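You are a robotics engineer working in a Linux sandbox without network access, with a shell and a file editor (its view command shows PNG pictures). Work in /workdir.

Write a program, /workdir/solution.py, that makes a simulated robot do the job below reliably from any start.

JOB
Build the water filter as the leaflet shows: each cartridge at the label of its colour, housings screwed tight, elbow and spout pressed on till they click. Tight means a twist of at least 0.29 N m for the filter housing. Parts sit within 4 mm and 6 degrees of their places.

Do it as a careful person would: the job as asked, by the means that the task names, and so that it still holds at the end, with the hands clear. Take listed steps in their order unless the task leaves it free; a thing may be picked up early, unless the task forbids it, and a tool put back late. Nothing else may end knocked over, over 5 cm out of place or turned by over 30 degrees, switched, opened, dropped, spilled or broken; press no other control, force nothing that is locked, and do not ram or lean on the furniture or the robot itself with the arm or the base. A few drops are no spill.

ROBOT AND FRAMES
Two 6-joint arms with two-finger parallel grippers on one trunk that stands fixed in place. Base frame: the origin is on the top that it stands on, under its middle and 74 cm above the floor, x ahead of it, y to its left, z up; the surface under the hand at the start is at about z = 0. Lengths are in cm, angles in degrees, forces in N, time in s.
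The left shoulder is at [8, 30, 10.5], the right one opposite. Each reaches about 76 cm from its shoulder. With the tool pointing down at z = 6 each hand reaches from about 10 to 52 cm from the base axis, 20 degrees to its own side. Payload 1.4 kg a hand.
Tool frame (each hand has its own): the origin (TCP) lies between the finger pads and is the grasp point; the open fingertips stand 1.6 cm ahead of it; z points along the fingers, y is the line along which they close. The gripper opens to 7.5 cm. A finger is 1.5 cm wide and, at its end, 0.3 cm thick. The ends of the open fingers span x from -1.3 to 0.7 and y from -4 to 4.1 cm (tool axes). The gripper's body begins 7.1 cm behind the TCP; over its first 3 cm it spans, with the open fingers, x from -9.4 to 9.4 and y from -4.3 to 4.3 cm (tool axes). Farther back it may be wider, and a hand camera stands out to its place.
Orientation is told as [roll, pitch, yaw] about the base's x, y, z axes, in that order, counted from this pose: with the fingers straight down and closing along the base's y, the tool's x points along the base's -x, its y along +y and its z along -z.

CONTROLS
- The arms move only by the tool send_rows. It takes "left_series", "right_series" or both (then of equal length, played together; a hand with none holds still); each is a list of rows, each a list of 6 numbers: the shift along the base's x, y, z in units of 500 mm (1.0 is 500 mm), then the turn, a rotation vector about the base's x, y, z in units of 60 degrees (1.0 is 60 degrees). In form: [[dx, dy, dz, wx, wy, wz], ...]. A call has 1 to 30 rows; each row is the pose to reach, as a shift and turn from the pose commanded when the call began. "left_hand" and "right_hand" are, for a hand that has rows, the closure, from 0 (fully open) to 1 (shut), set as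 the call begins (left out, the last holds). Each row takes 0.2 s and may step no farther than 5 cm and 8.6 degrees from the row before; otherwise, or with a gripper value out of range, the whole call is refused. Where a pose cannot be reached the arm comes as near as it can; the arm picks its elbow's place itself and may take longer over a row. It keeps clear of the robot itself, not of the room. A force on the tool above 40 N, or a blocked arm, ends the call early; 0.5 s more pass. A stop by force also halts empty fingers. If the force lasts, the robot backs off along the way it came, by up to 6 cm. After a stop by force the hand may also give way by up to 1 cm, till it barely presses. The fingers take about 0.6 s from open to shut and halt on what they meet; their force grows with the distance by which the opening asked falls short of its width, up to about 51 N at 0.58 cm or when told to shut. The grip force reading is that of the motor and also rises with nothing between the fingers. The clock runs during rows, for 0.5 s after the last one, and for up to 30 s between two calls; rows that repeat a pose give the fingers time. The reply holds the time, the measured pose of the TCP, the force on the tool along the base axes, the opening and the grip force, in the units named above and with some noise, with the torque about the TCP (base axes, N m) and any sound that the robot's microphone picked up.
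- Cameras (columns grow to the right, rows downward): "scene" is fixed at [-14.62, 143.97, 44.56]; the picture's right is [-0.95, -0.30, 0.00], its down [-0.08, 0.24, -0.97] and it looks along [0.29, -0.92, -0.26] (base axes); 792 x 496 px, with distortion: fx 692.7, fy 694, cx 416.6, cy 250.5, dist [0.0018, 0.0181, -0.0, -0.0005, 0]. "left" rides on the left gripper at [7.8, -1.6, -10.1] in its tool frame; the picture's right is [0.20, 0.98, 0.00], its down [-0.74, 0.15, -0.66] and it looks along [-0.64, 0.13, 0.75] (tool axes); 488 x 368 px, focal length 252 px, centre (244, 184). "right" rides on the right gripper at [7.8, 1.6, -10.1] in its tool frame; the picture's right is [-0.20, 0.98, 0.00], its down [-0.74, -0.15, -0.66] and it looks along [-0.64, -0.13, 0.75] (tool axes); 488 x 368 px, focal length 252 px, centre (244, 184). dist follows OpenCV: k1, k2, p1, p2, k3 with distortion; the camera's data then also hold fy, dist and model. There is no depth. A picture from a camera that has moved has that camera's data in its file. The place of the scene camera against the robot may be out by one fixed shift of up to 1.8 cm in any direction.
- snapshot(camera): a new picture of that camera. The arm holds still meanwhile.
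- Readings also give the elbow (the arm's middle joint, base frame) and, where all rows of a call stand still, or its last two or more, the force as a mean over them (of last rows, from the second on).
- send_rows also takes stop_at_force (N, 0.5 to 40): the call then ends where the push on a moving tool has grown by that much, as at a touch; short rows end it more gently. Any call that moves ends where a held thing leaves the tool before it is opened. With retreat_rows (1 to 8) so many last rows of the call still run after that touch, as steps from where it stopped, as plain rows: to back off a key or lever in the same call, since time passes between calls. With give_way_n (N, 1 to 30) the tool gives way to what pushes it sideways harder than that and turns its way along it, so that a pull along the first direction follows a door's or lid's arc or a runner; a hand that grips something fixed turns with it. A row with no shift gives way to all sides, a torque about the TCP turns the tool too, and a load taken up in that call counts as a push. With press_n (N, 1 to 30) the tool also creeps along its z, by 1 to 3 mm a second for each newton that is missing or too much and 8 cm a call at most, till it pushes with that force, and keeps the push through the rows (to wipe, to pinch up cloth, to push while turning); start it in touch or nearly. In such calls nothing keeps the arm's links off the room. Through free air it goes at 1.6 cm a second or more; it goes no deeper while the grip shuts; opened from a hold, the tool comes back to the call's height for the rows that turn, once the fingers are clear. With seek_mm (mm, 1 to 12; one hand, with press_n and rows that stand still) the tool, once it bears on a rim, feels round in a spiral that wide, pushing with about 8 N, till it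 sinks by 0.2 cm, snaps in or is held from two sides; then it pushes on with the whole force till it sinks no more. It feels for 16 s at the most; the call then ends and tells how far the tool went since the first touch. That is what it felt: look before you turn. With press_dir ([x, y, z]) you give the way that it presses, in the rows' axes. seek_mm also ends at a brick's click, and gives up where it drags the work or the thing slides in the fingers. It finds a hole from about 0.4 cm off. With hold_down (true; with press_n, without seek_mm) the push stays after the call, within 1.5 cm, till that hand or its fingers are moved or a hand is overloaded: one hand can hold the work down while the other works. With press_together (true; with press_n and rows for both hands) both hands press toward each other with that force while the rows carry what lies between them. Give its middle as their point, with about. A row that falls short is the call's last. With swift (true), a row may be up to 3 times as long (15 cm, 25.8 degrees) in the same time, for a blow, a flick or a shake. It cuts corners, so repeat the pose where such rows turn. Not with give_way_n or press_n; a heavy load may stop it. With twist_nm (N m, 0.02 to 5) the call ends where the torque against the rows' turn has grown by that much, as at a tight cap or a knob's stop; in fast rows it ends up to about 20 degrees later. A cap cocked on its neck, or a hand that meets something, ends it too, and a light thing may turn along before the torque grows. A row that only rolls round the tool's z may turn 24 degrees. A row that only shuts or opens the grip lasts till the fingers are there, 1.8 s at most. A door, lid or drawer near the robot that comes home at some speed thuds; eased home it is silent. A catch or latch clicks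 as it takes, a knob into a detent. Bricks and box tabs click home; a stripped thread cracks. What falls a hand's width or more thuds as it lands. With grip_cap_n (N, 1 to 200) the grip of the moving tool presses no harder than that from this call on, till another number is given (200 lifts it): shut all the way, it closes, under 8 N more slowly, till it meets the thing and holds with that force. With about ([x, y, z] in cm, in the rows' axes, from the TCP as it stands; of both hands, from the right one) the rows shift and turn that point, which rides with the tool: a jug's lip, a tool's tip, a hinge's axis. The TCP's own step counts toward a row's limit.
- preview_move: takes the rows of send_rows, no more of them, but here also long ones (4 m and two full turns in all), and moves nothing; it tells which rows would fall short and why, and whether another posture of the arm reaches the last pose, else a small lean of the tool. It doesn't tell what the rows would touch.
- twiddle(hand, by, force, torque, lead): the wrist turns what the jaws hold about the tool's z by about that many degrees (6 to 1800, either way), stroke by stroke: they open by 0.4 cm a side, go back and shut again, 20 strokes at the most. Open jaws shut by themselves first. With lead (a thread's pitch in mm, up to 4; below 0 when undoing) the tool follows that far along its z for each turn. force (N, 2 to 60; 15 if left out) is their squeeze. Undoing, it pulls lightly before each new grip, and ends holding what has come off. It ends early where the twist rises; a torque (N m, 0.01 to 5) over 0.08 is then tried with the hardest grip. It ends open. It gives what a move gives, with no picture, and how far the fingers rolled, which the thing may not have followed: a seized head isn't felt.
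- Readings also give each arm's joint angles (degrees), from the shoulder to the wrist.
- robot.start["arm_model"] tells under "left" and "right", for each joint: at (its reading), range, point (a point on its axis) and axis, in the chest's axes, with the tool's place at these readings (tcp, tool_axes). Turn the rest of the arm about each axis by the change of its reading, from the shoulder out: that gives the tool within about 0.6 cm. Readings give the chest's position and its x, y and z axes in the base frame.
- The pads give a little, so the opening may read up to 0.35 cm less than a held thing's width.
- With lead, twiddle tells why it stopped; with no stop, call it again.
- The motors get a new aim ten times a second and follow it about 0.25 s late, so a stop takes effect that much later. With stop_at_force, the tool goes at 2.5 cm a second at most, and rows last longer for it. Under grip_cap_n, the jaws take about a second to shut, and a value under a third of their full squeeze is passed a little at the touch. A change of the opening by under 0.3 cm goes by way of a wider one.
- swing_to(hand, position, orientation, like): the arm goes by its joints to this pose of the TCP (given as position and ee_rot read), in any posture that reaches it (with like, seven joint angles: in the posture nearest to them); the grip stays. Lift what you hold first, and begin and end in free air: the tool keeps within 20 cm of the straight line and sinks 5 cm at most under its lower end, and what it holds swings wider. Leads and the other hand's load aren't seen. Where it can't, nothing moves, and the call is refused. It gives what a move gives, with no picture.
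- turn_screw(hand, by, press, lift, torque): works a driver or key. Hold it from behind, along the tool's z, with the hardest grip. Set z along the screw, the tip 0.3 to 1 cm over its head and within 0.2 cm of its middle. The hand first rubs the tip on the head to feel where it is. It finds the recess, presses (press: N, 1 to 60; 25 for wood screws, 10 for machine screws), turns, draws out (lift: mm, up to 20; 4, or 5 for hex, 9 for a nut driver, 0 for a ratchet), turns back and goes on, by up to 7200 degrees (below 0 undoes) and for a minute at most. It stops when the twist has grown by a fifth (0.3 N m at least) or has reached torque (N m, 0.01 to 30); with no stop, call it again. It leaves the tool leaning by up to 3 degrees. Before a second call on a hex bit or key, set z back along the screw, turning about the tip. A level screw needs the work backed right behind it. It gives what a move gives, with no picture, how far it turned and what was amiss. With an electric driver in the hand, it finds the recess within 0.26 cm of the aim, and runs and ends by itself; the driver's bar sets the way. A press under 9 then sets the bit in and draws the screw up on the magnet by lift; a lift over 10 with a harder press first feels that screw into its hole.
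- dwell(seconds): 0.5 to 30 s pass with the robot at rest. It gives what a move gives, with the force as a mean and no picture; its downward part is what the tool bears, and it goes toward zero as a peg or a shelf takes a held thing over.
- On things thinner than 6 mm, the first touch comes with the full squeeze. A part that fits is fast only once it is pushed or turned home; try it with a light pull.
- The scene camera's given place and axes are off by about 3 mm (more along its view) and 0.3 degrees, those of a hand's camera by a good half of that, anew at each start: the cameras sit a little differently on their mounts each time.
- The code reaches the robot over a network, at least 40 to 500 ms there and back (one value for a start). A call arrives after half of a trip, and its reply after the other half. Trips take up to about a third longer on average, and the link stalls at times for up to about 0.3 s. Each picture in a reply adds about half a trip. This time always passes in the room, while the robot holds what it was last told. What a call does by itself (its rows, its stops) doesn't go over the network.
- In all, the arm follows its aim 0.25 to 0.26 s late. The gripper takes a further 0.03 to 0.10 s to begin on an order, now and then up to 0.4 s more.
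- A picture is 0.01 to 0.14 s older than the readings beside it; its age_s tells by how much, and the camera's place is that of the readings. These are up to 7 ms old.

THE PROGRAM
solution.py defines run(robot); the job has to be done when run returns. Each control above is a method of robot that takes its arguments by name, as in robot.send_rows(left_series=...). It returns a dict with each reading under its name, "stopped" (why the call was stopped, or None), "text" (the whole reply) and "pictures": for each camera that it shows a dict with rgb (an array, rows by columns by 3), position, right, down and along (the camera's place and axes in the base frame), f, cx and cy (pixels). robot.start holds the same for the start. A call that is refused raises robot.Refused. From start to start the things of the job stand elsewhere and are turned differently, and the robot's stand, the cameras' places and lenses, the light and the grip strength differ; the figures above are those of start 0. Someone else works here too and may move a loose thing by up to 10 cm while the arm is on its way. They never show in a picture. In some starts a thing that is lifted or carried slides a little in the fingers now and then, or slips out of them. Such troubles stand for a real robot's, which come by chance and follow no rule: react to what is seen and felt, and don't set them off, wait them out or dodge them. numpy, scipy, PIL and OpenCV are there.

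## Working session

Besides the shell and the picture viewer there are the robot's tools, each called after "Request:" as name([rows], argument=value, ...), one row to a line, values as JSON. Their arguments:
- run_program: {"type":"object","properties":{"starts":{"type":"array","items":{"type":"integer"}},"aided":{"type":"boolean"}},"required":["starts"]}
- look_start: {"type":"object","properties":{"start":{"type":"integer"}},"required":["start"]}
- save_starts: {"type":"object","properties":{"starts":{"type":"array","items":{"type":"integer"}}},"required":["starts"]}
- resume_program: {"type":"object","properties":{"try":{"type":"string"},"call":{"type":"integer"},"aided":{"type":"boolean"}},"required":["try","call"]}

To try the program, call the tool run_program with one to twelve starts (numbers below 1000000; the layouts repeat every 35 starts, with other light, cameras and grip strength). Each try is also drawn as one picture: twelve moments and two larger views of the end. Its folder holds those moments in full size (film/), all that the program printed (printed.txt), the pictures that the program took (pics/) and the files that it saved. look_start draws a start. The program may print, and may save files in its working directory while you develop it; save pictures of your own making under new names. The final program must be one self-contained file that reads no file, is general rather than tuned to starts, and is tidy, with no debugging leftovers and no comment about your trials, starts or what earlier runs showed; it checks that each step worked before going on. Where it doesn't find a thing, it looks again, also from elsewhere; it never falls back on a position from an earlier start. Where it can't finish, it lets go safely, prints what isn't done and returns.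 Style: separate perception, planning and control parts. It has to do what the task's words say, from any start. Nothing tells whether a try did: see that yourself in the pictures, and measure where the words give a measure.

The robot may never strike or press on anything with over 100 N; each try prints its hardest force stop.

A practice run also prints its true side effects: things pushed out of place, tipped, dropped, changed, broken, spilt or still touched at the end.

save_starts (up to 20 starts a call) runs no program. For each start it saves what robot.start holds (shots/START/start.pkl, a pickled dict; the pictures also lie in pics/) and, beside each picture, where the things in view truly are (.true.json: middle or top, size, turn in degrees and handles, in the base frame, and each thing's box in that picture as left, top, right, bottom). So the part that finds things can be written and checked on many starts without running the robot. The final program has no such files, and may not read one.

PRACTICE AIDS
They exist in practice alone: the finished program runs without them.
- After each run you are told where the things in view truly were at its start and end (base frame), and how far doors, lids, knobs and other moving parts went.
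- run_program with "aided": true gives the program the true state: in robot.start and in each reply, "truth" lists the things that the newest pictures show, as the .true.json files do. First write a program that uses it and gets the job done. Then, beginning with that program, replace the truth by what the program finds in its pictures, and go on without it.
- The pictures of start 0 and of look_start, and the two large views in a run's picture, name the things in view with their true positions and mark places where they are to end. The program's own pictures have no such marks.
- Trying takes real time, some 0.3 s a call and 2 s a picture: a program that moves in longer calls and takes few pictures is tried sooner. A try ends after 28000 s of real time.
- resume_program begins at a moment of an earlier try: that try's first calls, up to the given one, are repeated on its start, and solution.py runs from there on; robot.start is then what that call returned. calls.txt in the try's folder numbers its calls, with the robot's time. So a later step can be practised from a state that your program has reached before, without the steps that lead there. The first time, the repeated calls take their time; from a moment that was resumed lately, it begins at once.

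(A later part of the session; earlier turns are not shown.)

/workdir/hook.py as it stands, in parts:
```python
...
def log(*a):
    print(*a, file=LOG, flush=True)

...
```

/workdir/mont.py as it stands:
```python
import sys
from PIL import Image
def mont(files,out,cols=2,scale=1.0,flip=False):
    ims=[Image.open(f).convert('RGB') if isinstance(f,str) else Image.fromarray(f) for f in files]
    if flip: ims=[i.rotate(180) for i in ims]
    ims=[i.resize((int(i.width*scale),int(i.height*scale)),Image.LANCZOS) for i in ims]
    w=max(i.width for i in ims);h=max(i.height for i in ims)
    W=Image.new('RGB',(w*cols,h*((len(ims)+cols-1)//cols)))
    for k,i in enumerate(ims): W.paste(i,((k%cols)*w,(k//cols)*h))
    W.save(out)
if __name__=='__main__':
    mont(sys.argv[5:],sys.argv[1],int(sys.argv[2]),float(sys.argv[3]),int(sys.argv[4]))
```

```bash
cd /workdir && grep -n -E "PRINT|ADVANCE|MOVE|SLIDE|SITS" runs/014_start12/log.txt | cut -c1-140 | head -50
```

```text
38:=== ADVANCE seal 3 call 37 cpu 12
39:MOVE seal right tilt -0 cost 0.9 [25.73  9.58  1.68] -> [33.72 -5.5   3.91] station 1
73:  SLIDE seal True [0.09 0.03 0.62]
79:   SITS seal True [ 0.02  0.03  0.09  0.66  0.54 -0.  ]
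80:=== ADVANCE seal 2 call 61 cpu 13
81:MOVE seal right tilt 20 cost 1.9 [35.13  9.59  1.67] -> [ 33.57 -13.88   3.85] station 2
96:PRINT Trying again: the right arm was stopped in row 16 (right hand): the held thing left the tool; the commanded pose is now the measure
99:=== ADVANCE seal 2 call 74 cpu 14
106:   SITS seal False [ 0.   -0.17  0.69  6.04  6.87  0.  ]
114:   SITS seal False [ 0.01 -0.29  0.71  7.66  5.59  0.01]
133:   SITS seal False [ 0.01 -0.27  0.73  8.42  5.78  0.  ]
154:   SITS seal False [ 0.03 -0.28  0.82 10.62  5.65 -0.  ]
155:   SITS seal False [ 0.04  0.14  0.46  4.2   0.28 -0.  ]
156:MOVE seal left tilt 30 cost 2.6 [44.67  9.63  1.65] -> [ 33.68 -13.88   3.88] station 2
187:  SLIDE seal False [0.02 0.21 2.12]
202:  SLIDE seal False [0.1  0.08 2.12]
222:  SLIDE seal False [0.25 0.18 2.15]
239:  SLIDE seal False [ 0.   -0.01  2.14]
256:  SLIDE seal False [0.19 0.27 2.12]
274:  SLIDE seal False [ 0.24 -0.09  2.47]
279:PRINT Trying again: the seal doesn't go on.
281:PRINT Trying again: the left arm was stopped in row 4 (left hand): the held thing left the tool; the commanded pose is now the measured 
283:PRINT Trying again: the seal has slipped out.
286:=== ADVANCE seal 2 call 198 cpu 42
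377:PRINT Trying again: no way is found to mount the seal.
378:=== ADVANCE seal 2 call 288 cpu 78
457:PRINT Trying again: no way is found to mount the seal.
458:=== ADVANCE seal 2 call 366 cpu 105
534:PRINT Trying again: no way is found to mount the seal.
535:=== ADVANCE seal 2 call 441 cpu 133
611:PRINT Trying again: no way is found to mount the seal.
612:=== ADVANCE seal 2 call 516 cpu 161
689:PRINT Trying again: no way is found to mount the seal.
690:=== ADVANCE seal 2 call 592 cpu 192
768:PRINT Trying again: no way is found to mount the seal.
769:=== ADVANCE seal 2 call 669 cpu 221
847:PRINT Trying again: no way is found to mount the seal.
848:=== ADVANCE seal 2 call 746 cpu 253
925:PRINT Trying again: no way is found to mount the seal.
926:=== ADVANCE seal 2 call 822 cpu 291
1001:PRINT Trying again: no way is found to mount the seal.
1002:=== ADVANCE seal 2 call 896 cpu 329
1080:PRINT Trying again: no way is found to mount the seal.
1081:=== ADVANCE seal 2 call 973 cpu 355
1158:PRINT Trying again: no way is found to mount the seal.
1159:=== ADVANCE seal 2 call 1049 cpu 389
1236:PRINT Trying again: no way is found to mount the seal.
1237:=== ADVANCE seal 2 call 1125 cpu 421
1313:PRINT Trying again: no way is found to mount the seal.
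1314:=== ADVANCE seal 2 call 1200 cpu 450
```

```bash
cd /workdir && W=190 ./lg 014_start12 "ADVANCE seal 2 call 61" "call 74"; echo; grep -n -E "PRINT|MOVE|SLIDE|SITS" runs/014_start3/log.txt | cut -c1-120 | head -60
```

```text
=== ADVANCE seal 2 call 61 cpu 13
MOVE seal right tilt 20 cost 1.9 [35.13 9.59 1.67] -> [ 33.57 -13.88 3.85] station 2
#62 t118 r n11 {right_hand: 0.01} [32.36,6.28,14.05] F [3.3,4.8,4.2] T [-0.05,0.06,0.02] w 7.38 0.0 
 fit seal sup 0.90 n 86 moved [-0.02 -0.09 -0.04] turn 0.1 tilt 0.2 err [ 0.11 -0. -0.07] ttilt 0 tyaw -90.0 [1.4,1.9]
#64 t121 r n8 [34.06,8.21,7.42] F [0.2,-0.1,1.7] T [-0.02,0.04,-0.05] w 7.38 0.0 
 fit seal sup 0.88 n 84 moved [-0.04 -0.15 -0.14] turn 0.2 tilt 0.2 err [ 0.09 -0.08 -0.18] ttilt 0 tyaw -90.0 [1.4,1.9]
#66 t123 r n5 [34.91,9.12,3.7] F [-2.7,-3.0,0.0] T [-0.04,-0.02,-0.05] w 7.38 0.1 
#67 t124 r n3 [35.06,9.31,3.08] F [-3.0,-3.1,0.0] T [0.0,0.01,-0.05] w 7.38 0.0 
#68 t126 r n2 [35.09,9.35,3.06] F [-3.8,-3.6,0.0] T [0.01,-0.04,-0.03] w 7.38 0.1 
#69 t130 r n3 {grip_cap_n: 5,right_hand: 1.0} [35.52,9.35,3.07] F [-1.9,-2.8,0.4] T [0.0,-0.09,-0.01] w 2.78 5.3 
#70 t132 r n5 [35.62,9.27,5.21] F [-3.2,-4.5,-2.2] T [0.04,-0.04,0.0] w 2.77 5.2 
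 fit seal sup 0.91 n 66 moved [-0.21 -0.14 0.03] turn 3.0 tilt 3.2 err [ 0.16 0.01 -0.16] ttilt 4 tyaw -95.0 [3.4,4.3]
#72 t136 r n16 [34.12,-13.75,8.91] F [0.3,-0.5,1.0] T [0.0,-0.03,-0.02] w 1.64 0.1 stopped in row 16 (right hand): the held thing left the tool; CM
PRINT Trying again: the right arm was stopped in row 16 (right hand): the held thing left the tool; CM.
#73 t138 r n3 {right_hand: 0.01} [34.13,-13.77,8.9] F [0.8,0.8,-0.2] T [0.0,0.02,0.01] w 7.41 0.1 
#74 t140 r n5 [32.48,-14.83,13.33] F [-2.0,-1.6,-2.7] T [0.0,-0.06,0.0] w 7.41 0.1 
=== ADVANCE seal 2 call 74 cpu 14

40:MOVE seal left tilt -0 cost 0.6 [34.73 34.44  1.67] -> [27.16 19.73  3.88] station 1
72:  SLIDE seal True [ 0.01 -0.04  0.61]
78:   SITS seal True [ 0.   -0.03  0.03  0.88 -0.01 -0.  ]
80:MOVE seal left tilt -0 cost 0.6 [25.32 34.41  1.68] -> [27.44 11.37  3.92] station 2
112:  SLIDE seal False [ 0.03 -0.07  0.82]
130:  SLIDE seal False [-0.02 -0.05  0.79]
153:  SLIDE seal False [-0.03 -0.12  0.76]
172:  SLIDE seal False [-0.15 -0.04  0.86]
191:  SLIDE seal False [0.12 0.2  1.39]
210:  SLIDE seal False [-0.07 -0.16  0.9 ]
215:PRINT Trying again: the seal doesn't go on.
217:PRINT Trying again: the left arm was stopped in row 5 (left hand): the held thing left the tool; the commanded pose 
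219:PRINT Trying again: the seal has slipped out.
229:   SITS seal True [-0.06  0.08  0.02  0.31 -0.24  0.  ]
231:MOVE seal left tilt -0 cost 0.6 [44.31 34.43  1.66] -> [27.68  2.93  3.87] station 3
268:  SLIDE seal True [-0.02 -0.01  0.75]
274:   SITS seal True [-0.    0.02  0.04  0.25 -0.38  0.  ]
276:MOVE washer left tilt -0 cost 0.5 [44.81 18.46  1.64] -> [27.24 19.67  5.68] station 1
308:  SLIDE washer True [-0.04  0.01  0.51]
314:   SITS washer True [-0.04  0.02  0.08  0.91 -0.92 -0.  ]
316:MOVE washer left tilt -0 cost 0.7 [44.82 10.94  1.64] -> [27.44 11.39  5.67] station 2
350:  SLIDE washer True [-0.04 -0.09  0.39]
356:   SITS washer True [-0.03  0.03  0.09  0.89 -0.93  0.  ]
358:MOVE washer left tilt 10 cost 4.0 [44.83  3.43  1.64] -> [27.75  3.01  5.67] station 3
392:  SLIDE washer False [-0.06  0.04  0.79]
412:  SLIDE washer False [-0.06 -0.09  0.81]
434:  SLIDE washer False [ 0.04 -0.09  0.87]
454:  SLIDE washer False [-0.12 -0.05  0.83]
474:  SLIDE washer False [-0.05  0.03  0.88]
492:  SLIDE washer False [-0.01 -0.18  1.74]
497:PRINT Trying again: the washer doesn't go on.
507:MOVE washer left tilt 10 cost 3.6 [44.88  3.46  1.7 ] -> [27.7   2.89  5.6 ] station 3
539:  SLIDE washer False [-0.11 -0.14  0.78]
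558:  SLIDE washer False [-0.01 -0.09  0.85]
576:  SLIDE washer False [0.25 0.03 1.79]
594:  SLIDE washer False [-0.33 -0.17  1.79]
616:  SLIDE washer False [-0.05  0.09  0.83]
635:  SLIDE washer True [ 0.05 -0.1   0.71]
641:   SITS washer True [0.13 0.14 0.3  3.8  0.8  0.  ]
643:MOVE cream cartridge left tilt 12 cost 1.4 [31.58 43.98  4.68] -> [27.31 19.73  6.12] station 1
674:  SLIDE cream cartridge True [-0.02  0.06 -0.12]
680:   SITS cream cartridge True [-0.01  0.04 -0.09  0.53 -0.21 -0.  ]
682:MOVE black cartridge left tilt 12 cost 1.4 [43.39 50.29  4.68] -> [27.51 11.25  6.18] station 2
711:  SLIDE black cartridge True [ 0.13  0.03 -0.14]
717:   SITS black cartridge True [ 0.09  0.03 -0.07  0.42 -0.41  0.  ]
719:MOVE orange cartridge left tilt 12 cost 1.5 [13.69 40.97  4.03] -> [27.78  2.87  6.17] station 3
756:  SLIDE orange cartridge True [ 0.08  0.02 -0.15]
762:   SITS orange cartridge True [ 0.03  0.04 -0.05  0.43 -0.68 -0.  ]
764:MOVE cap left tilt 9 cost 1.5 [11.27 -1.68  0.92] -> [27.32 19.7  13.44] station 1
794:  SLIDE cap True [-0.05  0.08 -0.01]
800:   SITS cap True [ 0.03  0.01 -0.02 -0.06  0.19  0.  ]
802:MOVE cap left tilt 27 cost 2.6 [ 37.17 -12.52   1.61] -> [27.58 11.3  13.38] station 2
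836:  SLIDE cap True [ 0.09  0.12 -0.02]
842:   SITS cap True [ 0.02 -0.01  0.03  0.91 -0.95  0.  ]
844:MOVE cap right tilt 45 cost 7.0 [ 43.37 -26.88   1.6 ] -> [27.74  2.89 13.39] station 3
885:  SLIDE cap False [-0.3   0.11  0.68]
908:  SLIDE cap False [-0.33  0.2   0.68]
929:  SLIDE cap False [-0.1   0.16  0.69]
950:  SLIDE cap False [-0.49  0.2   0.67]
973:  SLIDE cap False [-0.31  0.34  0.69]
```

```bash
cd /workdir && cat > ll <<'E'
#!/bin/bash
# ll run a b : compact log by line numbers
sed -n "$2,$3p" runs/$1/log.txt | grep -v 'sup 0.00 n 0' | sed "s/send //; s/'//g; s/  */ /g; s/\(hand: 0\...\)[0-9]*/\1/; s/, /,/g; s/the commanded pose is now the measured one/CM/; s/ at \[[^]]*\]//; s/{stop_at_force: \([0-9]*\)}/S\1/; s/ tyaw [-0-9.]*//; s/ snap .*/s/" | ( [ -z "$T" ] && sed 's/ T \[[^]]*\]//' || cat ) | tr '\n' '~' | sed 's/s~ fit/s fit/g' | tr '~' '\n' | cut -c1-${W:-170}
E
chmod +x ll; ./ll 014_start3 88 113; echo ...; ./ll 014_start3 358 393
```

```text
#67 t127 l n3 [25.31,34.89,2.66] F [-0.2,1.7,1.4] w 7.44 0.1 
#68 t132 l n3 {grip_cap_n: 5,left_hand: 1.0} [25.3,34.8,2.55] F [1.5,0.4,3.2] w 2.78 6.7 
#69 t133 l n5 [25.25,34.75,5.09] F [-0.3,0.3,-1.7] w 2.78 6.2 
#70s fit seal sup 0.88 n 60 moved [0.07 0.18 0.04] turn 0.5 tilt 0.5 err [-0.22 -0.21 0.13] ttilt 1 [3.9,4.6]
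#71 t137 l n16 [27.26,10.56,8.86] F [1.6,0.4,1.7] w 2.78 6.5 
#72s fit seal sup 0.94 n 64 moved [-0.03 0.02 0.05] turn 1.5 tilt 1.7 err [-0.19 -0.12 0. ] ttilt 1 [7.7,8.3]
 fit manifold sup 0.89 n 314 moved [ 0. -0.05 -0.02] turn 0.1 tilt 0.2 err [-0.16 -0.13 -0.03] ttilt 0 [0.7,7.5]
#73 t140 l n4 [27.36,10.58,7.56] F [1.9,-0.3,1.6] w 5.65 10.5 
#74 t141 l n2 [27.34,10.46,7.61] F [-0.7,2.7,0.0] w 5.75 7.1 
#75s fit seal sup 0.95 n 73 moved [-0.02 0.01 0.04] turn 2.4 tilt 2.6 err [-0.22 -0.07 0.08] ttilt 3 [6.3,7.1]
 fit manifold sup 0.90 n 269 moved [-0.02 -0.06 -0.03] turn 0.1 tilt 0.2 err [-0.19 -0.15 -0.04] ttilt 0 [0.7,7.5]
#76 t142 l n3 [27.38,10.4,7.08] F [-1.0,-0.3,1.4] w 5.75 7.1 
#77s fit seal sup 0.93 n 72 moved [-0.01 -0. 0.01] turn 0.6 tilt 1.0 err [-0.09 0.05 0.07] ttilt 1 [5.9,6.5]
 fit manifold sup 0.90 n 272 moved [ 0.08 0.06 -0.04] turn 0.2 tilt 0.1 err [-0.09 -0.03 -0.05] ttilt 0 [0.7,7.5]
 rel before [ 0.1 -0.11 2.17]
#78 t144 l n3 S15 [27.45,10.52,6.54] F [0.2,-0.8,1.4] w 5.75 7.0 
#79 t145 l n2 S15 [27.46,10.49,6.14] F [-0.8,0.2,2.2] w 5.75 7.1 
#80s fit seal sup 0.75 n 56 moved [0.01 0. 0.05] turn 1.2 tilt 1.2 err [-0.12 0.04 0.08] ttilt 0 [5.0,5.6]
#81 t146 l n3 S15 [27.41,10.47,5.66] F [0.4,0.4,4.9] w 5.75 6.4 
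 SLIDE seal False [ 0.03 -0.07 0.82]
#82 t148 l n4 [27.46,10.45,7.67] F [-0.7,1.2,-1.5] w 5.75 7.0 
...
MOVE washer left tilt 10 cost 4.0 [44.83 3.43 1.64] -> [27.75 3.01 5.67] station 3
#221 t316 l n11 {left_hand: 0.41} [43.54,2.96,12.05] F [6.0,-5.1,2.6] w 4.34 0.1 
#222s fit washer sup 0.97 n 37 moved [0.14 0.06 0.02] turn 0.0 tilt 0.0 err [-0.03 -0.01 0.06] ttilt 0 [1.4,1.9]
#223 t318 l n7 [44.71,2.91,6.97] F [9.2,-6.8,2.1] w 4.34 0.1 
#224s fit washer sup 0.93 n 35 moved [0.01 0.02 0.01] turn 0.1 tilt 0.1 err [-0.11 -0.02 0.06] ttilt 0 [1.4,1.9]
#225 t320 l n5 [45.25,2.68,4.34] F [-0.4,-1.0,2.1] w 4.34 0.0 
#226 t321 l n3 [45.23,2.66,3.64] F [0.5,-0.6,1.9] w 4.34 0.2 
#227 t322 l n2 [45.4,2.64,3.66] F [-4.9,4.2,-1.8] w 4.34 0.0 
#228 t323 l n2 [45.47,2.69,3.57] F [-1.4,0.7,0.2] w 4.34 0.0 
#229 t324 l n2 [45.24,2.84,2.95] F [-6.9,3.6,-1.3] w 4.34 0.0 
#230 t327 l n3 {grip_cap_n: 15,left_hand: 1.0} [45.23,2.77,2.96] F [-3.4,2.5,0.3] w 2.62 14.9 
#231 t328 l n5 [45.34,2.69,5.82] F [-5.5,3.0,-1.3] w 2.62 15.0 
#232s fit washer sup 0.77 n 20 moved [-0.29 0.14 -0.05] turn 1.4 tilt 1.0 err [-0.27 -0.2 -0.14] ttilt 7 [4.2,5.0]
#233 t333 l n18 [27.88,1.98,10.85] F [3.6,-2.9,0.7] w 2.62 15.0 
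#234s fit washer sup 0.78 n 20 moved [ 0.03 -0.01 0.01] turn 1.7 tilt 1.0 err [-0.23 -0.03 0.06] ttilt 7 [9.1,10.0]
 fit manifold sup 0.94 n 130 moved [-0.02 -0.01 -0.02] turn 0.2 tilt 0.1 err [-0.13 -0.1 -0.04] ttilt 0 [0.7,7.5]
#235 t334 l n3 [27.79,1.62,10.11] F [-1.0,1.6,0.1] w 2.62 15.1 
#236s fit washer sup 0.82 n 21 moved [ 0.01 -0. 0. ] turn 0.7 tilt 1.1 err [-0.31 -0.07 0.03] ttilt 7 [8.4,9.2]
 fit manifold sup 0.94 n 128 moved [-0.08 -0.06 -0.03] turn 0.2 tilt 0.1 err [-0.19 -0.15 -0.05] ttilt 0 [0.7,7.5]
#237 t336 l n3 [27.79,1.52,9.34] F [-0.3,0.4,1.7] w 2.62 14.6 
#238s fit washer sup 0.90 n 23 moved [ 0.01 0.01 -0.01] turn 0.9 tilt 1.0 err [-0.19 -0.05 -0.03] ttilt 6 [7.7,8.5]
 fit manifold sup 0.95 n 137 moved [-0.02 0.02 -0.1 ] turn 0.2 tilt 0.1 err [-0.14 -0.08 -0.12] ttilt 0 [0.7,7.5]
 rel before [0.08 0.01 2.27]
#239 t338 l n3 S15 [27.76,1.62,8.64] F [1.3,-3.3,1.5] w 2.62 14.6 
#240 t339 l n3 S15 [27.81,1.64,8.32] F [0.3,-0.9,1.1] w 2.62 14.9 
#241s fit washer sup 0.91 n 24 moved [ 0.01 0. -0. ] turn 0.7 tilt 0.6 err [-0.07 0.07 -0.04] ttilt 5 [6.7,7.4]
#242 t340 l n3 S15 [27.81,1.65,7.85] F [-0.7,-0.6,4.7] w 2.62 15.0 
 SLIDE washer False [-0.06 0.04 0.79]
#243 t342 l n5 [27.86,1.66,10.01] F [-1.2,0.4,-1.7] w 2.62 14.9 
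```

```bash
cd /workdir && ./ll 014_start3 844 908
```

```text
MOVE cap right tilt 45 cost 7.0 [ 43.37 -26.88 1.6 ] -> [27.74 2.89 13.39] station 3
#497 t639 l n10 [19.07,30.22,22.61] F [-1.0,1.0,1.9] w 6.14 0.0 
#498 t643 r n18 {right_hand: 0.17} [43.26,-30.8,6.72] F [0.5,1.1,2.4] w 6.19 0.1 
#499s fit cap sup 0.68 n 33 moved [-0.08 -0.41 -0.38] turn 0.3 tilt 0.3 err [-0.22 -0.5 -0.38] ttilt 0 [0.7,2.5]
#500s fit cap sup 0.66 n 33 moved [ 0.01 0.21 -0.15] turn 0.3 tilt 0.3 err [-0.25 -0.52 -0.17] ttilt 0 [0.7,2.5]
#501 t646 r n6 [43.02,-28.26,3.01] F [-0.5,-0.3,0.7] w 6.19 0.0 
#502 t647 r n3 [42.99,-27.62,2.68] F [2.0,-1.9,1.5] w 6.19 0.0 
#503 t648 r n2 [43.04,-27.63,2.73] F [-2.9,-0.4,1.8] w 6.19 0.1 
#504 t649 r n2 [43.05,-27.58,2.75] F [-3.2,1.1,-0.3] w 6.19 0.0 
#505 t650 r n2 [43.1,-27.61,2.73] F [-5.0,0.5,1.5] w 6.19 0.1 
#506 t652 r n3 {grip_cap_n: 20,right_hand: 1.0} [43.29,-27.47,2.76] F [-0.7,-0.2,0.1] w 4.49 16.7 
#507 t654 r n5 [43.34,-27.33,4.84] F [-0.6,-0.6,-2.6] w 4.49 16.9 
#508s fit cap sup 0.86 n 35 moved [-0.03 0.2 -0.04] turn 1.3 tilt 1.6 err [-0.26 -0.29 -0.1 ] ttilt 0 [2.7,4.5]
#509 t660 r n25 [27.07,3.88,19.45] F [2.2,1.7,0.0] w 4.49 16.7 
#510s fit cap sup 0.74 n 30 moved [ 0.07 0.1 -0.06] turn 0.3 tilt 1.0 err [-0.25 -0.26 -0.09] ttilt 2 [16.2,18.2]
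 fit manifold sup 0.93 n 44 moved [-0.17 -0.21 -0. ] turn 0.3 tilt 0.3 err [-0.25 -0.34 -0.01] ttilt 0 [0.7,7.5]
 fit cream cartridge sup 0.79 n 33 moved [-0.18 -0.09 -0.04] turn 0.4 tilt 0.5 err [-0.26 -0.21 0.03] ttilt 0 [6.1,14.1]
 fit black cartridge sup 0.94 n 72 moved [-0.16 -0.18 -0.09] turn 0.2 tilt 0.3 err [-0.24 -0.29 -0.13] ttilt 0 [6.2,14.2]
 fit orange cartridge sup 0.81 n 98 moved [-0.23 -0.14 -0.21] turn 0.2 tilt 0.3 err [-0.26 -0.24 -0.25] ttilt 0 [6.2,14.2]
 fit cap sup 0.87 n 34 moved [-0.06 0.01 -0.13] turn 1.7 tilt 1.8 err [-0.15 -0.11 -0.23] ttilt 0 [13.5,15.3]
 fit cap sup 0.95 n 26 moved [-0.09 0.05 -0.07] turn 0.8 tilt 0.9 err [-0.19 -0.07 -0.05] ttilt 0 [13.4,15.2]
#511 t662 r n4 [26.87,3.66,18.27] F [2.4,2.6,2.8] w 4.49 16.6 
#512s fit cap sup 0.73 n 31 moved [ 0.11 0.09 -0.04] turn 1.1 tilt 0.4 err [-0.04 -0.22 -0.22] ttilt 2 [15.1,17.0]
 fit manifold sup 0.91 n 60 moved [-0.14 -0.2 -0.03] turn 0.3 tilt 0.3 err [-0.23 -0.33 -0.03] ttilt 0 [0.7,7.5]
 fit cream cartridge sup 0.80 n 31 moved [-0.02 -0. 0.07] turn 0.6 tilt 0.6 err [-0.24 -0.24 0.04] ttilt 0 [6.1,14.1]
 fit black cartridge sup 0.94 n 72 moved [ 0.02 -0.08 0.02] turn 0.1 tilt 0.2 err [-0.21 -0.3 -0.11] ttilt 0 [6.2,14.2]
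 fit orange cartridge sup 0.80 n 84 moved [-0.05 -0.03 -0.12] turn 0.4 tilt 0.4 err [-0.23 -0.25 -0.26] ttilt 0 [6.2,14.2]
 fit cap sup 0.83 n 27 moved [ 0.08 -0.07 0.04] turn 1.1 tilt 1.1 err [-0.17 -0.3 -0.16] ttilt 0 [13.5,15.3]
 fit cap sup 0.95 n 24 moved [0.09 0.03 0.07] turn 0.7 tilt 0.7 err [-0.17 -0.21 -0.02] ttilt 0 [13.4,15.2]
#513 t664 r n3 [26.8,3.47,17.8] F [0.9,3.3,0.7] w 4.49 17.0 
#514s fit cap sup 0.76 n 33 moved [ 0.02 0.03 -0.02] turn 0.1 tilt 0.1 err [-0. -0.29 -0.2 ] ttilt 3 [14.6,16.6]
 fit manifold sup 0.94 n 71 moved [-0.01 -0.23 -0.06] turn 0.4 tilt 0.4 err [-0.1 -0.36 -0.06] ttilt 0 [0.7,7.5]
 rel before [-0.24 -0.06 1.21]
#515 t665 r n3 S15 [26.85,3.38,17.33] F [0.9,2.3,1.4] w 4.49 16.5 
#516 t666 r n3 S15 [26.95,3.5,17.28] F [0.7,1.7,3.5] w 4.49 16.9 
 SLIDE cap False [-0.3 0.11 0.68]
#517 t668 r n4 [26.97,3.54,18.72] F [-2.2,-2.7,-2.2] w 4.49 16.9 
#518s fit cap sup 0.74 n 31 moved [-0.01 -0. 0.01] turn 1.1 tilt 0.3 err [ 0.01 -0.18 -0.1 ] ttilt 1 [15.6,17.5]
 fit manifold sup 0.90 n 49 moved [-0. -0.2 0.04] turn 0.4 tilt 0.4 err [-0.09 -0.33 0.04] ttilt 0 [0.7,7.5]
 fit cream cartridge sup 0.83 n 34 moved [-0.13 -0.01 0.04] turn 0.6 tilt 0.8 err [-0.14 -0.34 0.19] ttilt 0 [6.1,14.1]
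 fit black cartridge sup 0.94 n 73 moved [-0.05 -0.02 -0.01] turn 0.1 tilt 0.4 err [-0.11 -0.32 -0.03] ttilt 0 [6.2,14.2]
 fit orange cartridge sup 0.82 n 100 moved [-0.04 0.06 -0.15] turn 0.4 tilt 0.3 err [-0.11 -0.22 -0.22] ttilt 0 [6.2,14.2]
 fit cap sup 0.85 n 31 moved [ 0.03 0.09 -0.03] turn 1.4 tilt 1.8 err [-0.05 -0.26 -0.11] ttilt 0 [13.5,15.3]
 fit cap sup 0.95 n 24 moved [-0.02 0.04 -0.02] turn 0.7 tilt 1.1 err [-0.06 -0.31 0.07] ttilt 0 [13.4,15.2]
#519 t670 r n3 [26.72,3.12,18.11] F [2.8,3.9,3.8] w 4.49 16.6 
#520 t671 r n2 [26.82,3.18,18.15] F [1.3,2.3,2.5] w 4.49 16.9 
#521s fit cap sup 0.77 n 33 moved [ 0.06 0.05 -0.02] turn 1.4 tilt 1.4 err [ 0.12 -0.11 -0.19] ttilt 1 [15.0,16.9]
 fit manifold sup 0.91 n 64 moved [-0.01 -0.2 0.03] turn 0.4 tilt 0.4 err [-0.1 -0.33 0.03] ttilt 0 [0.7,7.5]
#522 t672 r n3 [26.77,3.22,17.8] F [-0.7,0.9,0.5] w 4.49 16.7 
#523s fit cap sup 0.79 n 34 moved [-0.02 -0.01 -0. ] turn 0.3 tilt 0.2 err [ 0.14 -0.07 -0.11] ttilt 2 [14.6,16.6]
 fit manifold sup 0.91 n 71 moved [ 0.05 -0.16 0.03] turn 0.4 tilt 0.3 err [-0.04 -0.29 0.02] ttilt 0 [0.7,7.5]
 rel before [-0.09 -0.08 1.22]
#524 t674 r n3 S15 [26.84,3.15,17.34] F [0.6,2.0,3.2] w 4.49 17.4 
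#525 t675 r n2 S15 [26.84,3.28,17.32] F [0.7,1.9,2.1] w 4.49 16.4 
#526 t676 r n3 S15 [27.02,3.43,17.27] F [1.9,4.9,4.3] w 4.49 16.8 
 SLIDE cap False [-0.33 0.2 0.68]
```

```bash
cd /workdir && d=runs/014_start3/ov; python mont.py v/a.png 2 0.8 0 $d/0521.jpg $d/0518.jpg; ./ll 014_start3 909 1075 | grep -E "rel before|SLIDE|MOVE|PRINT|SITS|s fit cap|manifold" | grep -B2 -E "rel before|MOVE|SITS|SLIDE" | grep -v "^--" | cut -c1-135
```

```text
#532s fit cap sup 0.76 n 33 moved [-0.01 -0. -0.01] turn 0.2 tilt 0.0 err [ 0.09 -0.1 -0.22] ttilt 2 [14.5,16.6]
 fit manifold sup 0.94 n 74 moved [-0. -0.14 0.02] turn 0.3 tilt 0.3 err [-0.11 -0.27 0.01] ttilt 0 [0.7,7.5]
 rel before [ 0.17 -0.08 1.12]
 SLIDE cap False [-0.1 0.16 0.69]
#540s fit cap sup 0.77 n 33 moved [-0.02 -0.01 -0.01] turn 0.2 tilt 0.7 err [-0.03 0.05 -0.15] ttilt 2 [14.6,16.6]
 fit manifold sup 0.93 n 71 moved [-0.17 -0.05 0.03] turn 0.1 tilt 0.3 err [-0.28 -0.18 0.02] ttilt 0 [0.7,7.5]
 rel before [-0.28 -0.07 1.16]
 SLIDE cap False [-0.49 0.2 0.67]
#550s fit cap sup 0.75 n 32 moved [ 0.01 0.01 -0. ] turn 0.2 tilt 0.4 err [ 0.1 -0.07 -0.13] ttilt 2 [14.6,16.6]
 fit manifold sup 0.93 n 72 moved [ 0.04 -0.1 0.02] turn 0.3 tilt 0.3 err [-0.08 -0.22 0. ] ttilt 0 [0.7,7.5]
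 rel before [-0.1 0.3 1.21]
 SLIDE cap False [-0.31 0.34 0.69]
#558s fit cap sup 0.77 n 33 moved [-0.01 -0. -0.01] turn 0.2 tilt 0.4 err [ 0. 0.07 -0.08] ttilt 3 [14.5,16.5]
 fit manifold sup 0.94 n 77 moved [-0.04 -0.02 0.09] turn 0.1 tilt 0.3 err [-0.16 -0.14 0.08] ttilt 0 [0.7,7.5]
 rel before [ 0.04 -0.25 1.07]
 SLIDE cap False [-0.5 0.15 0.56]
#565s fit cap sup 0.83 n 34 moved [-0. -0.08 0.04] turn 0.3 tilt 1.2 err [ 0.02 0.07 -0.09] ttilt 2 [3.2,5.2]
#569s fit cap sup 0.74 n 36 moved [-0.14 -0.11 -0.02] turn 0.3 tilt 1.1 err [-0.14 -0.01 -0.18] ttilt 0 [0.7,2.5]
MOVE cap right tilt 45 cost 7.6 [ 43.04 -27.39 1.46] -> [27.65 2.81 13.34] station 3
#586s fit cap sup 0.77 n 31 moved [ 0.06 0.06 -0.01] turn 0.4 tilt 0.7 err [ 0.16 -0.06 -0.16] ttilt 2 [14.8,16.7]
 fit manifold sup 0.96 n 65 moved [ 0.04 -0.11 0.02] turn 0.2 tilt 0.3 err [-0.08 -0.22 0.01] ttilt 0 [0.7,7.5]
 rel before [-0.22 -0.03 1.37]
 SLIDE cap False [-0.17 0.13 0.7 ]
#595s fit cap sup 0.76 n 31 moved [-0. 0.02 -0. ] turn 0.1 tilt 0.2 err [ 0.07 0.03 -0.12] ttilt 2 [14.6,16.6]
 fit manifold sup 0.94 n 72 moved [ 0.03 -0.06 0.02] turn 0.2 tilt 0.2 err [-0.1 -0.18 0.01] ttilt 0 [0.7,7.5]
 rel before [ 0.05 -0.03 1.2 ]
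 SLIDE cap False [-0.22 0.17 0.68]
```

View /workdir/v/a.png

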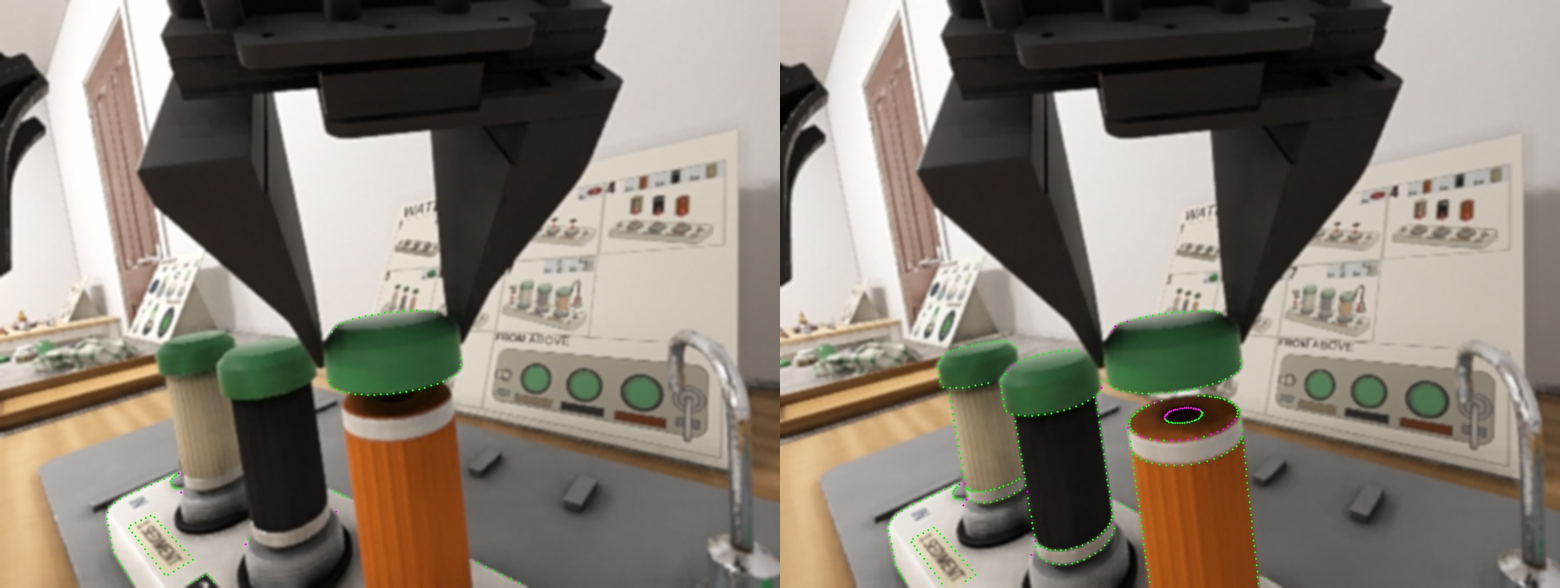

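```bash
cd /workdir && for s in 3 9 19; do echo == $s; grep -E "SLIDE (housing|elbow|spout)|SITS (housing|elbow|spout)|MOVE housing" runs/014_start$s/log.txt | sed 's/  */ /g' | cut -c1-70 | tr '\n' ';'; echo; done; n=$(grep -n "missed the washer" runs/014_start9/log.txt | cut -d: -f1); ./ll 014_start9 $((n-12)) $((n+12))
```

```text
== 3
MOVE housing left tilt 45 cost 2.9 [ 36.42 -23.07 6.42] -> [27.13 19.6; SLIDE housing True [-0.07 -0.13 0.3 ]; SITS housing True [-0.01 0.04 0.08 0.33 -0.32 0. ]; SITS housing True [-0.04 -0.02 0.34 0.48 -0.07 -0. ]; SITS housing True [-0.07 -0.03 -0.41 0.4 0.11 0. ];MOVE housing right tilt 45 cost 2.4 [ 58.9 -16.03 5.71] -> [27.52 11.2; SLIDE housing True [ 0.05 -0.01 0.14]; SITS housing True [ 0.02 -0.05 0.11 -0.05 0.21 0. ]; SITS housing True [-0.03 -0.01 0.28 0.17 -0.3 0. ]; SITS housing True [-0.02 -0.04 -0.51 0.02 -0.24 -0. ];MOVE housing right tilt 35 cost 2.5 [ 22.49 -23.55 6.43] -> [27.79 2.9; SLIDE housing True [ 0.13 -0.13 0.25]; SITS housing True [ 0.01 -0.04 0.23 -0.05 -0.01 0. ]; SITS housing True [-0.03 -0.01 0.36 0.32 -0.41 0. ]; SITS housing True [-0.02 -0.04 -0.47 0.08 -0.23 -0. ]; SLIDE elbow False [0.15 0.14 1.67]; SLIDE elbow False [ 0.03 -0.1 1.65]; SLIDE elbow False [0.19 0.13 1.64]; SLIDE elbow True [-0.27 -0.06 0.08]; SITS elbow True [-0.1 -0.01 0.06 -0.22 -0.14 -0.28]; SLIDE spout False [ 0.08 -0.02 1.27]; SLIDE spout False [-0.04 0.02 1.19]; SLIDE spout False [0.15 0.09 1.22]; SLIDE spout False [-0.22 -0.13 1.18]; SLIDE spout True [ 0.2 1.82 -0.18]; SITS spout True [-0.01 0.02 0.09 -1.4 -0.16 -1.23];
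== 9
MOVE housing right tilt 45 cost 2.4 [ 47.85 -30.6 6.4 ] -> [33.27 6.02; SLIDE housing True [ 0.25 -0.11 0.21]; SITS housing True [-0.02 -0.02 0.08 -0.4 0.02 0. ]; SITS housing True [-0.02 -0.01 0.24 0.13 -0.18 0. ]; SITS housing True [-0. -0.01 -0.57 -0. -0.16 0. ];MOVE housing right tilt 35 cost 2.0 [ 38.09 -32.1 6.41] -> [33.55 -2.3; SLIDE housing True [ 0.16 -0.11 0.17]; SITS housing True [ 0.01 0.01 0.14 0.04 -0.12 -0. ]; SITS housing True [ 0.03 -0.02 0.18 -0.27 -0.17 0. ]; SITS housing True [ 0.04 -0.04 -0.53 -0.08 0.09 -0. ];MOVE housing right tilt 12 cost 1.0 [ 24.36 -26.59 6.42] -> [16. -2. 0;MOVE housing left tilt 35 cost 2.0 [15.89 -2.04 5.96] -> [33.4 14.42 5; SLIDE housing True [-0.14 -0.22 0.04]; SITS housing True [ 0.01 0.04 0.04 0.23 -0.1 -0. ]; SITS housing True [-0.02 0.01 0.26 0.54 -0.14 0. ]; SITS housing True [-0.04 -0.02 -0.52 0.22 -0.03 0. ];
== 19
MOVE housing left tilt 45 cost 2.4 [ 20.42 -20.11 6.42] -> [33.31 19.5; SLIDE housing True [ 0.02 -0.17 0.15]; SITS housing True [-0.04 0.08 0.09 0.15 -0.01 0. ]; SITS housing True [-0.05 -0.01 0.31 0.43 -0.01 0. ]; SITS housing True [-0.04 -0.01 -0.51 0.24 0.05 0. ];MOVE housing right tilt 45 cost 2.4 [ 47.09 -19.02 6.4 ] -> [33.38 11.; SLIDE housing False [ 0.04 -0.09 0.42]; SLIDE housing False [ 0.14 -0.15 0.35]; SLIDE housing True [ 0.36 -0.11 0.14]; SITS housing True [ 0.01 -0.01 0.06 -0.16 -0.11 0. ]; SITS housing True [-0.01 -0.01 0.2 -0.15 -0.25 0. ]; SITS housing True [-0.01 -0.02 -0.56 -0.1 -0.13 0. ];MOVE housing right tilt 35 cost 2.0 [ 32.4 -25.29 6.41] -> [33.38 2.64; SLIDE housing True [ 0.17 -0.14 0.18]; SITS housing True [-0.06 0.01 0.13 -0.15 -0.1 -0. ]; SITS housing True [-0. 0.08 0.06 -0.14 -0.33 0. ]; SITS housing True [-0.04 -0.02 -0.55 -0.11 -0.18 0. ]; SLIDE elbow True [-0.04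 -0.17 -0.21]; SITS elbow True [-0.1 -0.16 0.08 0.21 -0.73 -0.33]; SLIDE spout True [ 0.15 0.53 -0.21]; SITS spout True [-0.02 0.01 0.08 0.34 0.03 0.09];
=== ADVANCE washer 1 call 160 cpu 20
MOVE washer right tilt 30 cost 5.2 [44.97 -1.43 1.64] -> [33.53 -2.34 5.67] station 3
#161 t298 l n14 [19.04,30.03,22.68] F [-0.1,-2.5,2.4] w 4.37 0.0 
#162 t302 r n15 {right_hand: 0.41} [38.95,-0.48,13.53] F [4.5,6.6,1.3] w 4.38 0.1 
#163s fit washer sup 0.98 n 37 moved [-0.32 0.06 -0.08] turn 0.1 tilt 0.1 err [-0.35 0.14 -0.04] ttilt 0 [1.4,1.9]
#164 t305 r n8 [42.57,-0.99,7.22] F [-1.0,0.1,0.8] w 4.38 0.1 
#165s fit washer sup 0.96 n 37 moved [-0.18 -0.07 -0.09] turn 0.1 tilt 0.1 err [-0.27 0.03 -0.06] ttilt 0 [1.4,1.9]
#166 t307 r n5 [44.28,-1.45,3.88] F [-2.8,-1.0,0.4] w 4.38 0.1 
#167 t309 r n3 [44.75,-1.29,3.48] F [-2.8,-1.9,0.0] w 4.38 0.4 
#168 t312 r n3 {grip_cap_n: 15,right_hand: 1.0} [45.12,-1.11,3.81] F [-0.2,0.5,2.1] w 0.0 8.6 
PRINT Trying again: the fingers have missed the washer.
#169 t314 r n3 {right_hand: 0.41} [45.07,-1.13,3.64] F [-0.6,-0.7,0.3] w 4.36 0.0 
#170 t316 r n5 [42.58,-0.84,7.4] F [-0.3,-1.6,-2.0] w 4.36 0.0 
=== ADVANCE washer 1 call 170 cpu 21
MOVE washer right tilt -0 cost 4.4 [44.8 -1.43 1.59] -> [33.51 -2.34 5.67] station 3
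#171 t322 r n28 {right_hand: 0.41} [45.71,-0.03,9.14] F [-0.9,-0.2,-1.2] w 4.36 0.2 
#172s fit washer sup 0.57 n 21 moved [ 0.31 1.41 -0.02] turn 0.0 tilt 0.1 err [ 0. -0.2 0.3] ttilt 17 [0.6,2.0]
#173s fit washer sup 0.63 n 23 moved [-0.01 0.01 -0. ] turn 0.0 tilt 0.1 err [-0.22 0.01 -0.37] ttilt 17 [0.6,2.0]
PRINT Trying again: the washer has moved.
#174 t325 r n3 {right_hand: 0.41} [45.71,-0.08,9.16] F [0.9,2.2,0.7] w 4.36 0.0 
#175 t327 r n4 [46.91,1.05,11.49] F [4.8,2.8,1.6] w 4.36 0.1 
```

```bash
cd /workdir && T=1 W=200 ./ll 014_start19 643 689 | grep -E "twist|n4 \[|fit|stopped" | cut -c1-190; for s in 3 9; do n=$(grep -n "elbow isn't where" runs/014_start$s/log.txt | cut -d: -f1); ./ll 014_start$s $((n-7)) $n; done
```

```text
#376s fit manifold sup 0.95 n 191 moved [ 0.06 -0.06 0.02] turn 0.3 tilt 0.2 err [-0.03 0.11 0.05] ttilt 0 [0.7,7.5]
 fit housing sup 0.64 n 64 moved [-0.01 0.05 0.31] turn 0.4 tilt 0.3 err [-0.09 0.14 0.22] ttilt 0 [5.1,16.6]
#380 t550 l n25 {twist_nm: 0.4} [33.52,19.47,14.63] F [3.0,-0.7,3.5] T [0.05,0.68,0.08] w 5.48 53.6 
#384 t565 l n25 {twist_nm: 0.4} [33.45,19.48,14.55] F [1.6,-0.1,2.1] T [0.13,0.69,0.05] w 5.5 54.2 
#388 t579 l n25 {twist_nm: 0.4} [33.53,19.48,14.43] F [-1.0,2.0,-0.3] T [-0.04,0.28,0.1] w 5.43 53.8 
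#392 t593 l n25 {twist_nm: 0.4} [33.49,19.51,14.29] F [0.8,0.4,1.9] T [0.23,0.65,0.07] w 5.5 53.6 
#396 t606 l n19 {twist_nm: 0.4} [33.5,19.59,14.26] F [1.1,-1.4,2.9] T [0.34,0.19,0.08] w 5.44 53.8 
#397 t610 l n19 {twist_nm: 0.4} [33.51,19.47,14.21] F [-0.6,1.7,1.8] T [-0.13,0.56,0.04] w 5.44 53.8 
#401 t623 l n19 {twist_nm: 0.4} [33.36,19.68,14.13] F [3.6,-2.7,4.6] T [0.32,0.12,0.11] w 5.48 54.0 
#402 t628 l n19 {twist_nm: 0.4} [33.57,19.65,14.04] F [0.5,-0.6,3.8] T [0.27,0.72,0.06] w 5.48 53.5 
#406 t640 l n19 {twist_nm: 0.4} [33.4,19.56,14.08] F [-0.7,1.4,0.5] T [-0.38,0.1,-0.07] w 5.45 53.9 stopped in row 19 (left hand): the torque grew by the amount asked; CM
#407 t642 l n4 [33.39,19.55,14.08] F [-0.2,0.4,-0.4] T [-0.12,-0.07,0.19] w 5.45 54.1 
#408 t643 l n4 [33.38,19.52,14.08] F [-0.2,-0.4,0.6] T [0.06,0.01,0.37] w 5.45 53.5 
#409 t645 l n4 [33.38,19.51,14.08] F [-1.5,-1.4,0.2] T [0.24,-0.01,0.54] w 5.45 53.8 
#410 t646 l n4 [33.38,19.51,14.08] F [-0.9,-1.1,-0.1] T [0.29,-0.04,0.71] w 5.45 54.0 
#414s fit manifold sup 0.96 n 212 moved [-0.04 -0.13 0.01] turn 0.3 tilt 0.1 err [-0.12 0.02 0.04] ttilt 0 [0.7,7.5]
 fit housing sup 0.63 n 62 moved [-0.01 0.04 0.14] turn 0.2 tilt 0.2 err [-0.12 0.05 0.2 ] ttilt 0 [4.4,15.8]
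#1159 t1868 l n19 {left_hand: 0.53} [36.33,21.89,23.74] F [-4.0,1.2,-3.5] w 3.55 0.1 
#1160 t1873 l n19 {left_hand: 0.53} [49.38,24.32,11.89] F [7.4,0.7,2.1] w 3.55 0.1 
#1161s fit elbow sup 0.84 n 27 moved [ 0.02 -0.1 0.03] turn 0.1 tilt 0.1 err [-0.07 -0.02 0.04] ttilt 0 [0.7,4.1]
#1162 t1875 l n7 [49.28,23.47,7.36] F [5.4,1.1,1.8] w 3.55 0.1 
#1163s fit elbow sup 0.12 n 3 moved [ 0.84 -0.02 0.01] turn 0.2 tilt 0.1 err [9.98 1.62 0.02] ttilt 0 [0.7,4.1]
PRINT Trying again: the elbow isnt where it was.
MOVE elbow left tilt 15 cost 4.0 [50.26 18.27 2.4 ] -> [36. 34. 0.7] None
#567 t1142 l n12 {left_hand: 0.34} [49.65,21.18,14.59] F [7.7,-1.4,2.9] w 4.86 0.0 
#568s fit elbow sup 0.94 n 37 moved [ 0.12 -0.08 0.04] turn 0.4 tilt 0.1
#569 t1145 l n8 [49.68,19.3,8.43] F [0.6,-0.2,0.3] w 4.86 0.1 
#570s fit elbow sup 0.05 n 2 moved [0.21 0.08 0.01] turn 0.0 tilt 0.0
PRINT Trying again: the elbow isnt where it was.
```

```bash
cd /workdir && n=$(grep -n "MOVE spout" runs/014_start3/log.txt | tail -1 | cut -d: -f1); ./ll 014_start3 $n 9999 | grep -v "fit housing\|fit cap\|cartridge" | sed 's/ moved.*turn/ turn/' | awk 'NR<=32 || NR>=96' | cut -c1-125
```

```text
MOVE spout left tilt 30 cost 2.2 [14.12 -0.35 6.24] -> [27.81 -2.97 4.18] OUT
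#1239 t1978 r n16 [19.55,-29.81,22.79] F [0.5,2.1,2.5] w 2.4 0.0 
#1240 t1981 l n15 {left_hand: 0.67} [14.13,4.93,21.13] F [-1.3,1.5,-2.2] w 2.36 0.1 
#1241s fit spout sup 0.65 n 64 turn 0.3 tilt 0.3
#1242 t1984 l n9 [13.74,0.87,14.84] F [1.1,-0.3,1.5] w 2.36 0.0 
#1243s fit spout sup 0.68 n 72 turn 0.8 tilt 0.4
#1244 t1986 l n6 [13.69,-1.42,11.72] F [0.7,0.3,2.4] w 2.36 0.0 
#1245 t1987 l n3 [13.7,-1.64,11.11] F [0.7,0.9,0.7] w 2.36 0.1 
#1246 t1988 l n2 [13.56,-1.68,11.11] F [1.3,0.4,0.5] w 2.36 0.0 
#1247 t1990 l n3 {grip_cap_n: 200,left_hand: 1.0} [13.53,-1.75,11.06] F [1.6,-0.5,0.9] w 0.68 60.2 
#1248 t1991 l n5 [13.53,-1.56,13.11] F [0.2,-1.2,-2.9] w 0.68 59.8 
#1249s fit spout sup 0.67 n 53 turn 2.2 tilt 0.4
#1250 t1997 l n22 [24.23,-7.27,18.57] F [0.9,-5.0,2.4] w 0.68 60.1 
#1251s fit spout sup 0.68 n 53 turn 1.0 tilt 0.5
 fit manifold sup 0.99 n 81 turn 0.2 tilt 0.1 err [-0.05 -0.04 -0.02] ttilt 0 [0.7,7.5]
#1252 t1999 l n6 [27.54,-4.3,18.58] F [0.7,-4.1,1.6] w 0.68 59.9 
#1253s fit spout sup 0.70 n 57 turn 1.1 tilt 0.8
 fit manifold sup 0.72 n 5 turn 0.1 tilt 0.2 err [ 0.06 -0.02 -0.01] ttilt 0 [0.7,7.5]
#1254 t2000 l n3 [27.77,-4.2,17.73] F [1.1,-2.7,-0.8] w 0.68 59.7 
#1255s fit spout sup 0.65 n 52 turn 1.0 tilt 1.4
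 fit manifold sup 0.75 n 4 turn 0.0 tilt 0.2 err [ 0.03 -0. -0.01] ttilt 0 [0.7,7.5]
#1256 t2002 l n3 [27.57,-4.3,17.19] F [0.8,-0.6,-1.8] w 0.68 60.4 
#1257 t2003 l n2 [27.57,-4.2,17.23] F [1.2,-2.8,0.7] w 0.68 59.6 
#1258s fit spout sup 0.63 n 49 turn 0.6 tilt 0.9
 fit manifold sup 0.78 n 11 turn 0.1 tilt 0.2 err [-0.02 -0.15 -0.04] ttilt 0 [0.7,7.5]
 rel before [-0.11 -0.02 1.73]
#1259 t2005 l n3 S15 [27.48,-4.23,16.86] F [0.0,-0.2,-2.0] w 0.68 60.3 
#1260 t2006 l n2 S15 [27.48,-4.32,16.79] F [1.3,-4.4,3.3] w 0.68 60.0 
#1261 t2007 l n3 S15 [27.34,-4.24,16.8] F [1.5,-2.5,4.8] w 0.68 60.0 
 SLIDE spout False [ 0.08 -0.02 1.27]
#1262 t2009 l n4 [27.32,-3.99,18.46] F [-0.9,3.8,-2.7] w 0.68 59.5 
#1263s fit spout sup 0.63 n 50 turn 1.3 tilt 2.1
 fit spout sup 0.68 n 67 turn 1.5 tilt 1.1
 fit spout sup 0.67 n 64 turn 1.9 tilt 1.5
 SITS spout True [-0.01 0.02 0.09 -1.4 -0.16 -1.23]
#1307 t2061 l n13 [19.37,29.85,22.8] F [0.2,-2.0,2.7] w 2.4 0.1 
PRINT The filter is built.
END cpu 78
```

```bash
cd /workdir && n=$(grep -n "SLIDE spout True" runs/014_start3/log.txt | tail -1 | cut -d: -f1); ./ll 014_start3 $((n-10)) $((n+2)) | cut -c1-125;  n=$(grep -n "SLIDE spout True" runs/014_start19/log.txt | tail -1 | cut -d: -f1); ./ll 014_start19 $((n-8)) $((n+2)) | cut -c1-125; n=$(grep -n "SLIDE elbow True" runs/014_start3/log.txt | tail -1 | cut -d: -f1); ./ll 014_start3 $((n-8)) $((n)) | cut -c1-125; d=runs/014_start3/ov; python mont.py v/a.png 3 0.6 0 $d/1243.jpg $d/1251.jpg $d/1258.jpg
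```

```text
 rel before [-0.21 0.14 1.73]
#1296 t2042 l n4 S15 [26.81,-4.35,16.69] F [0.9,-0.3,-1.1] w 0.68 60.1 
#1297 t2043 l n4 S15 [26.97,-4.34,15.83] F [1.0,-4.1,1.9] w 0.68 59.9 
#1298 t2045 l n3 S15 [26.96,-4.27,15.67] F [0.5,-4.7,4.0] w 0.68 60.4 
#1299 t2046 l n3 S25 [26.87,-4.21,15.61] F [-0.3,-1.3,6.1] w 0.68 60.3 
#1300 t2048 l n4 S25 [26.81,-4.17,15.55] F [-0.9,1.8,6.3] w 0.68 60.0 
#1301 t2050 l n5 S25 [27.05,-4.09,15.4] F [-1.7,-0.5,12.6] w 0.69 60.2 
#1302 t2053 l n5 S25 [27.57,-4.33,15.12] F [-1.3,-1.1,14.7] w 0.72 60.5 heard: snap
#1303 t2054 l n2 [27.69,-4.22,15.3] F [0.3,-0.4,0.8] w 0.72 59.9 
 SLIDE spout True [ 0.2 1.82 -0.18]
#1304 t2055 l n3 {left_hand: 0.67} [27.7,-4.32,15.32] F [0.6,0.4,0.4] w 2.4 0.1 
#1305 t2057 l n6 [24.59,-4.37,19.22] F [0.3,1.0,-2.9] w 2.4 0.1 
 rel before [-0.01 0.09 1.92]
#718 t1238 l n3 S15 [33.54,-2.83,15.93] F [4.0,-5.8,2.8] w 0.72 54.0 
#719 t1240 l n3 S15 [33.63,-2.82,15.69] F [2.1,-3.7,1.4] w 0.72 53.9 
#720 t1241 l n3 S15 [33.61,-2.85,15.11] F [2.6,-4.4,3.1] w 0.72 54.0 
#721 t1242 l n4 S15 [33.59,-2.84,14.47] F [4.3,-3.1,0.9] w 0.72 53.9 
#722 t1244 l n3 S25 [33.52,-2.79,14.41] F [2.4,-3.8,2.2] w 0.72 54.2 
#723 t1245 l n4 S25 [33.65,-2.87,14.24] F [2.0,-2.1,6.3] w 0.73 54.0 heard: snap
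#724 t1246 l n2 [33.69,-2.85,14.27] F [-1.5,3.9,-2.4] w 0.73 54.0 
 SLIDE spout True [ 0.15 0.53 -0.21]
#725 t1248 l n3 {left_hand: 0.67} [33.7,-2.85,14.28] F [-1.3,2.7,-3.3] w 2.41 0.0 
#726 t1249 l n5 [31.28,-2.68,18.8] F [-0.4,1.4,-3.9] w 2.41 0.1 
 fit manifold sup 0.94 n 146 moved [-0.03 0.06 0.04] turn 0.1 tilt 0.2 err [-0.1 -0.07 0.01] ttilt 0 [0.7,7.5]
 rel before [-0.21 0.01 1.98]
#1212 t1933 l n3 S15 [26.87,26.41,7.96] F [0.3,1.1,2.9] w 1.77 60.0 
#1213 t1934 l n2 S15 [26.82,26.47,7.73] F [1.1,-0.1,1.8] w 1.77 60.1 
#1214 t1935 l n2 S15 [26.79,26.5,7.32] F [-0.1,-0.8,2.0] w 1.77 60.4 
#1215 t1937 l n3 S15 [26.79,26.41,6.9] F [0.1,0.8,1.8] w 1.77 59.9 
#1216 t1938 l n3 S15 [26.83,26.48,6.48] F [-0.9,1.1,4.6] w 1.77 59.8 heard: snap
#1217 t1939 l n2 [26.79,26.44,6.5] F [-1.6,0.7,-0.7] w 1.77 59.7 
 SLIDE elbow True [-0.27 -0.06 0.08]
```

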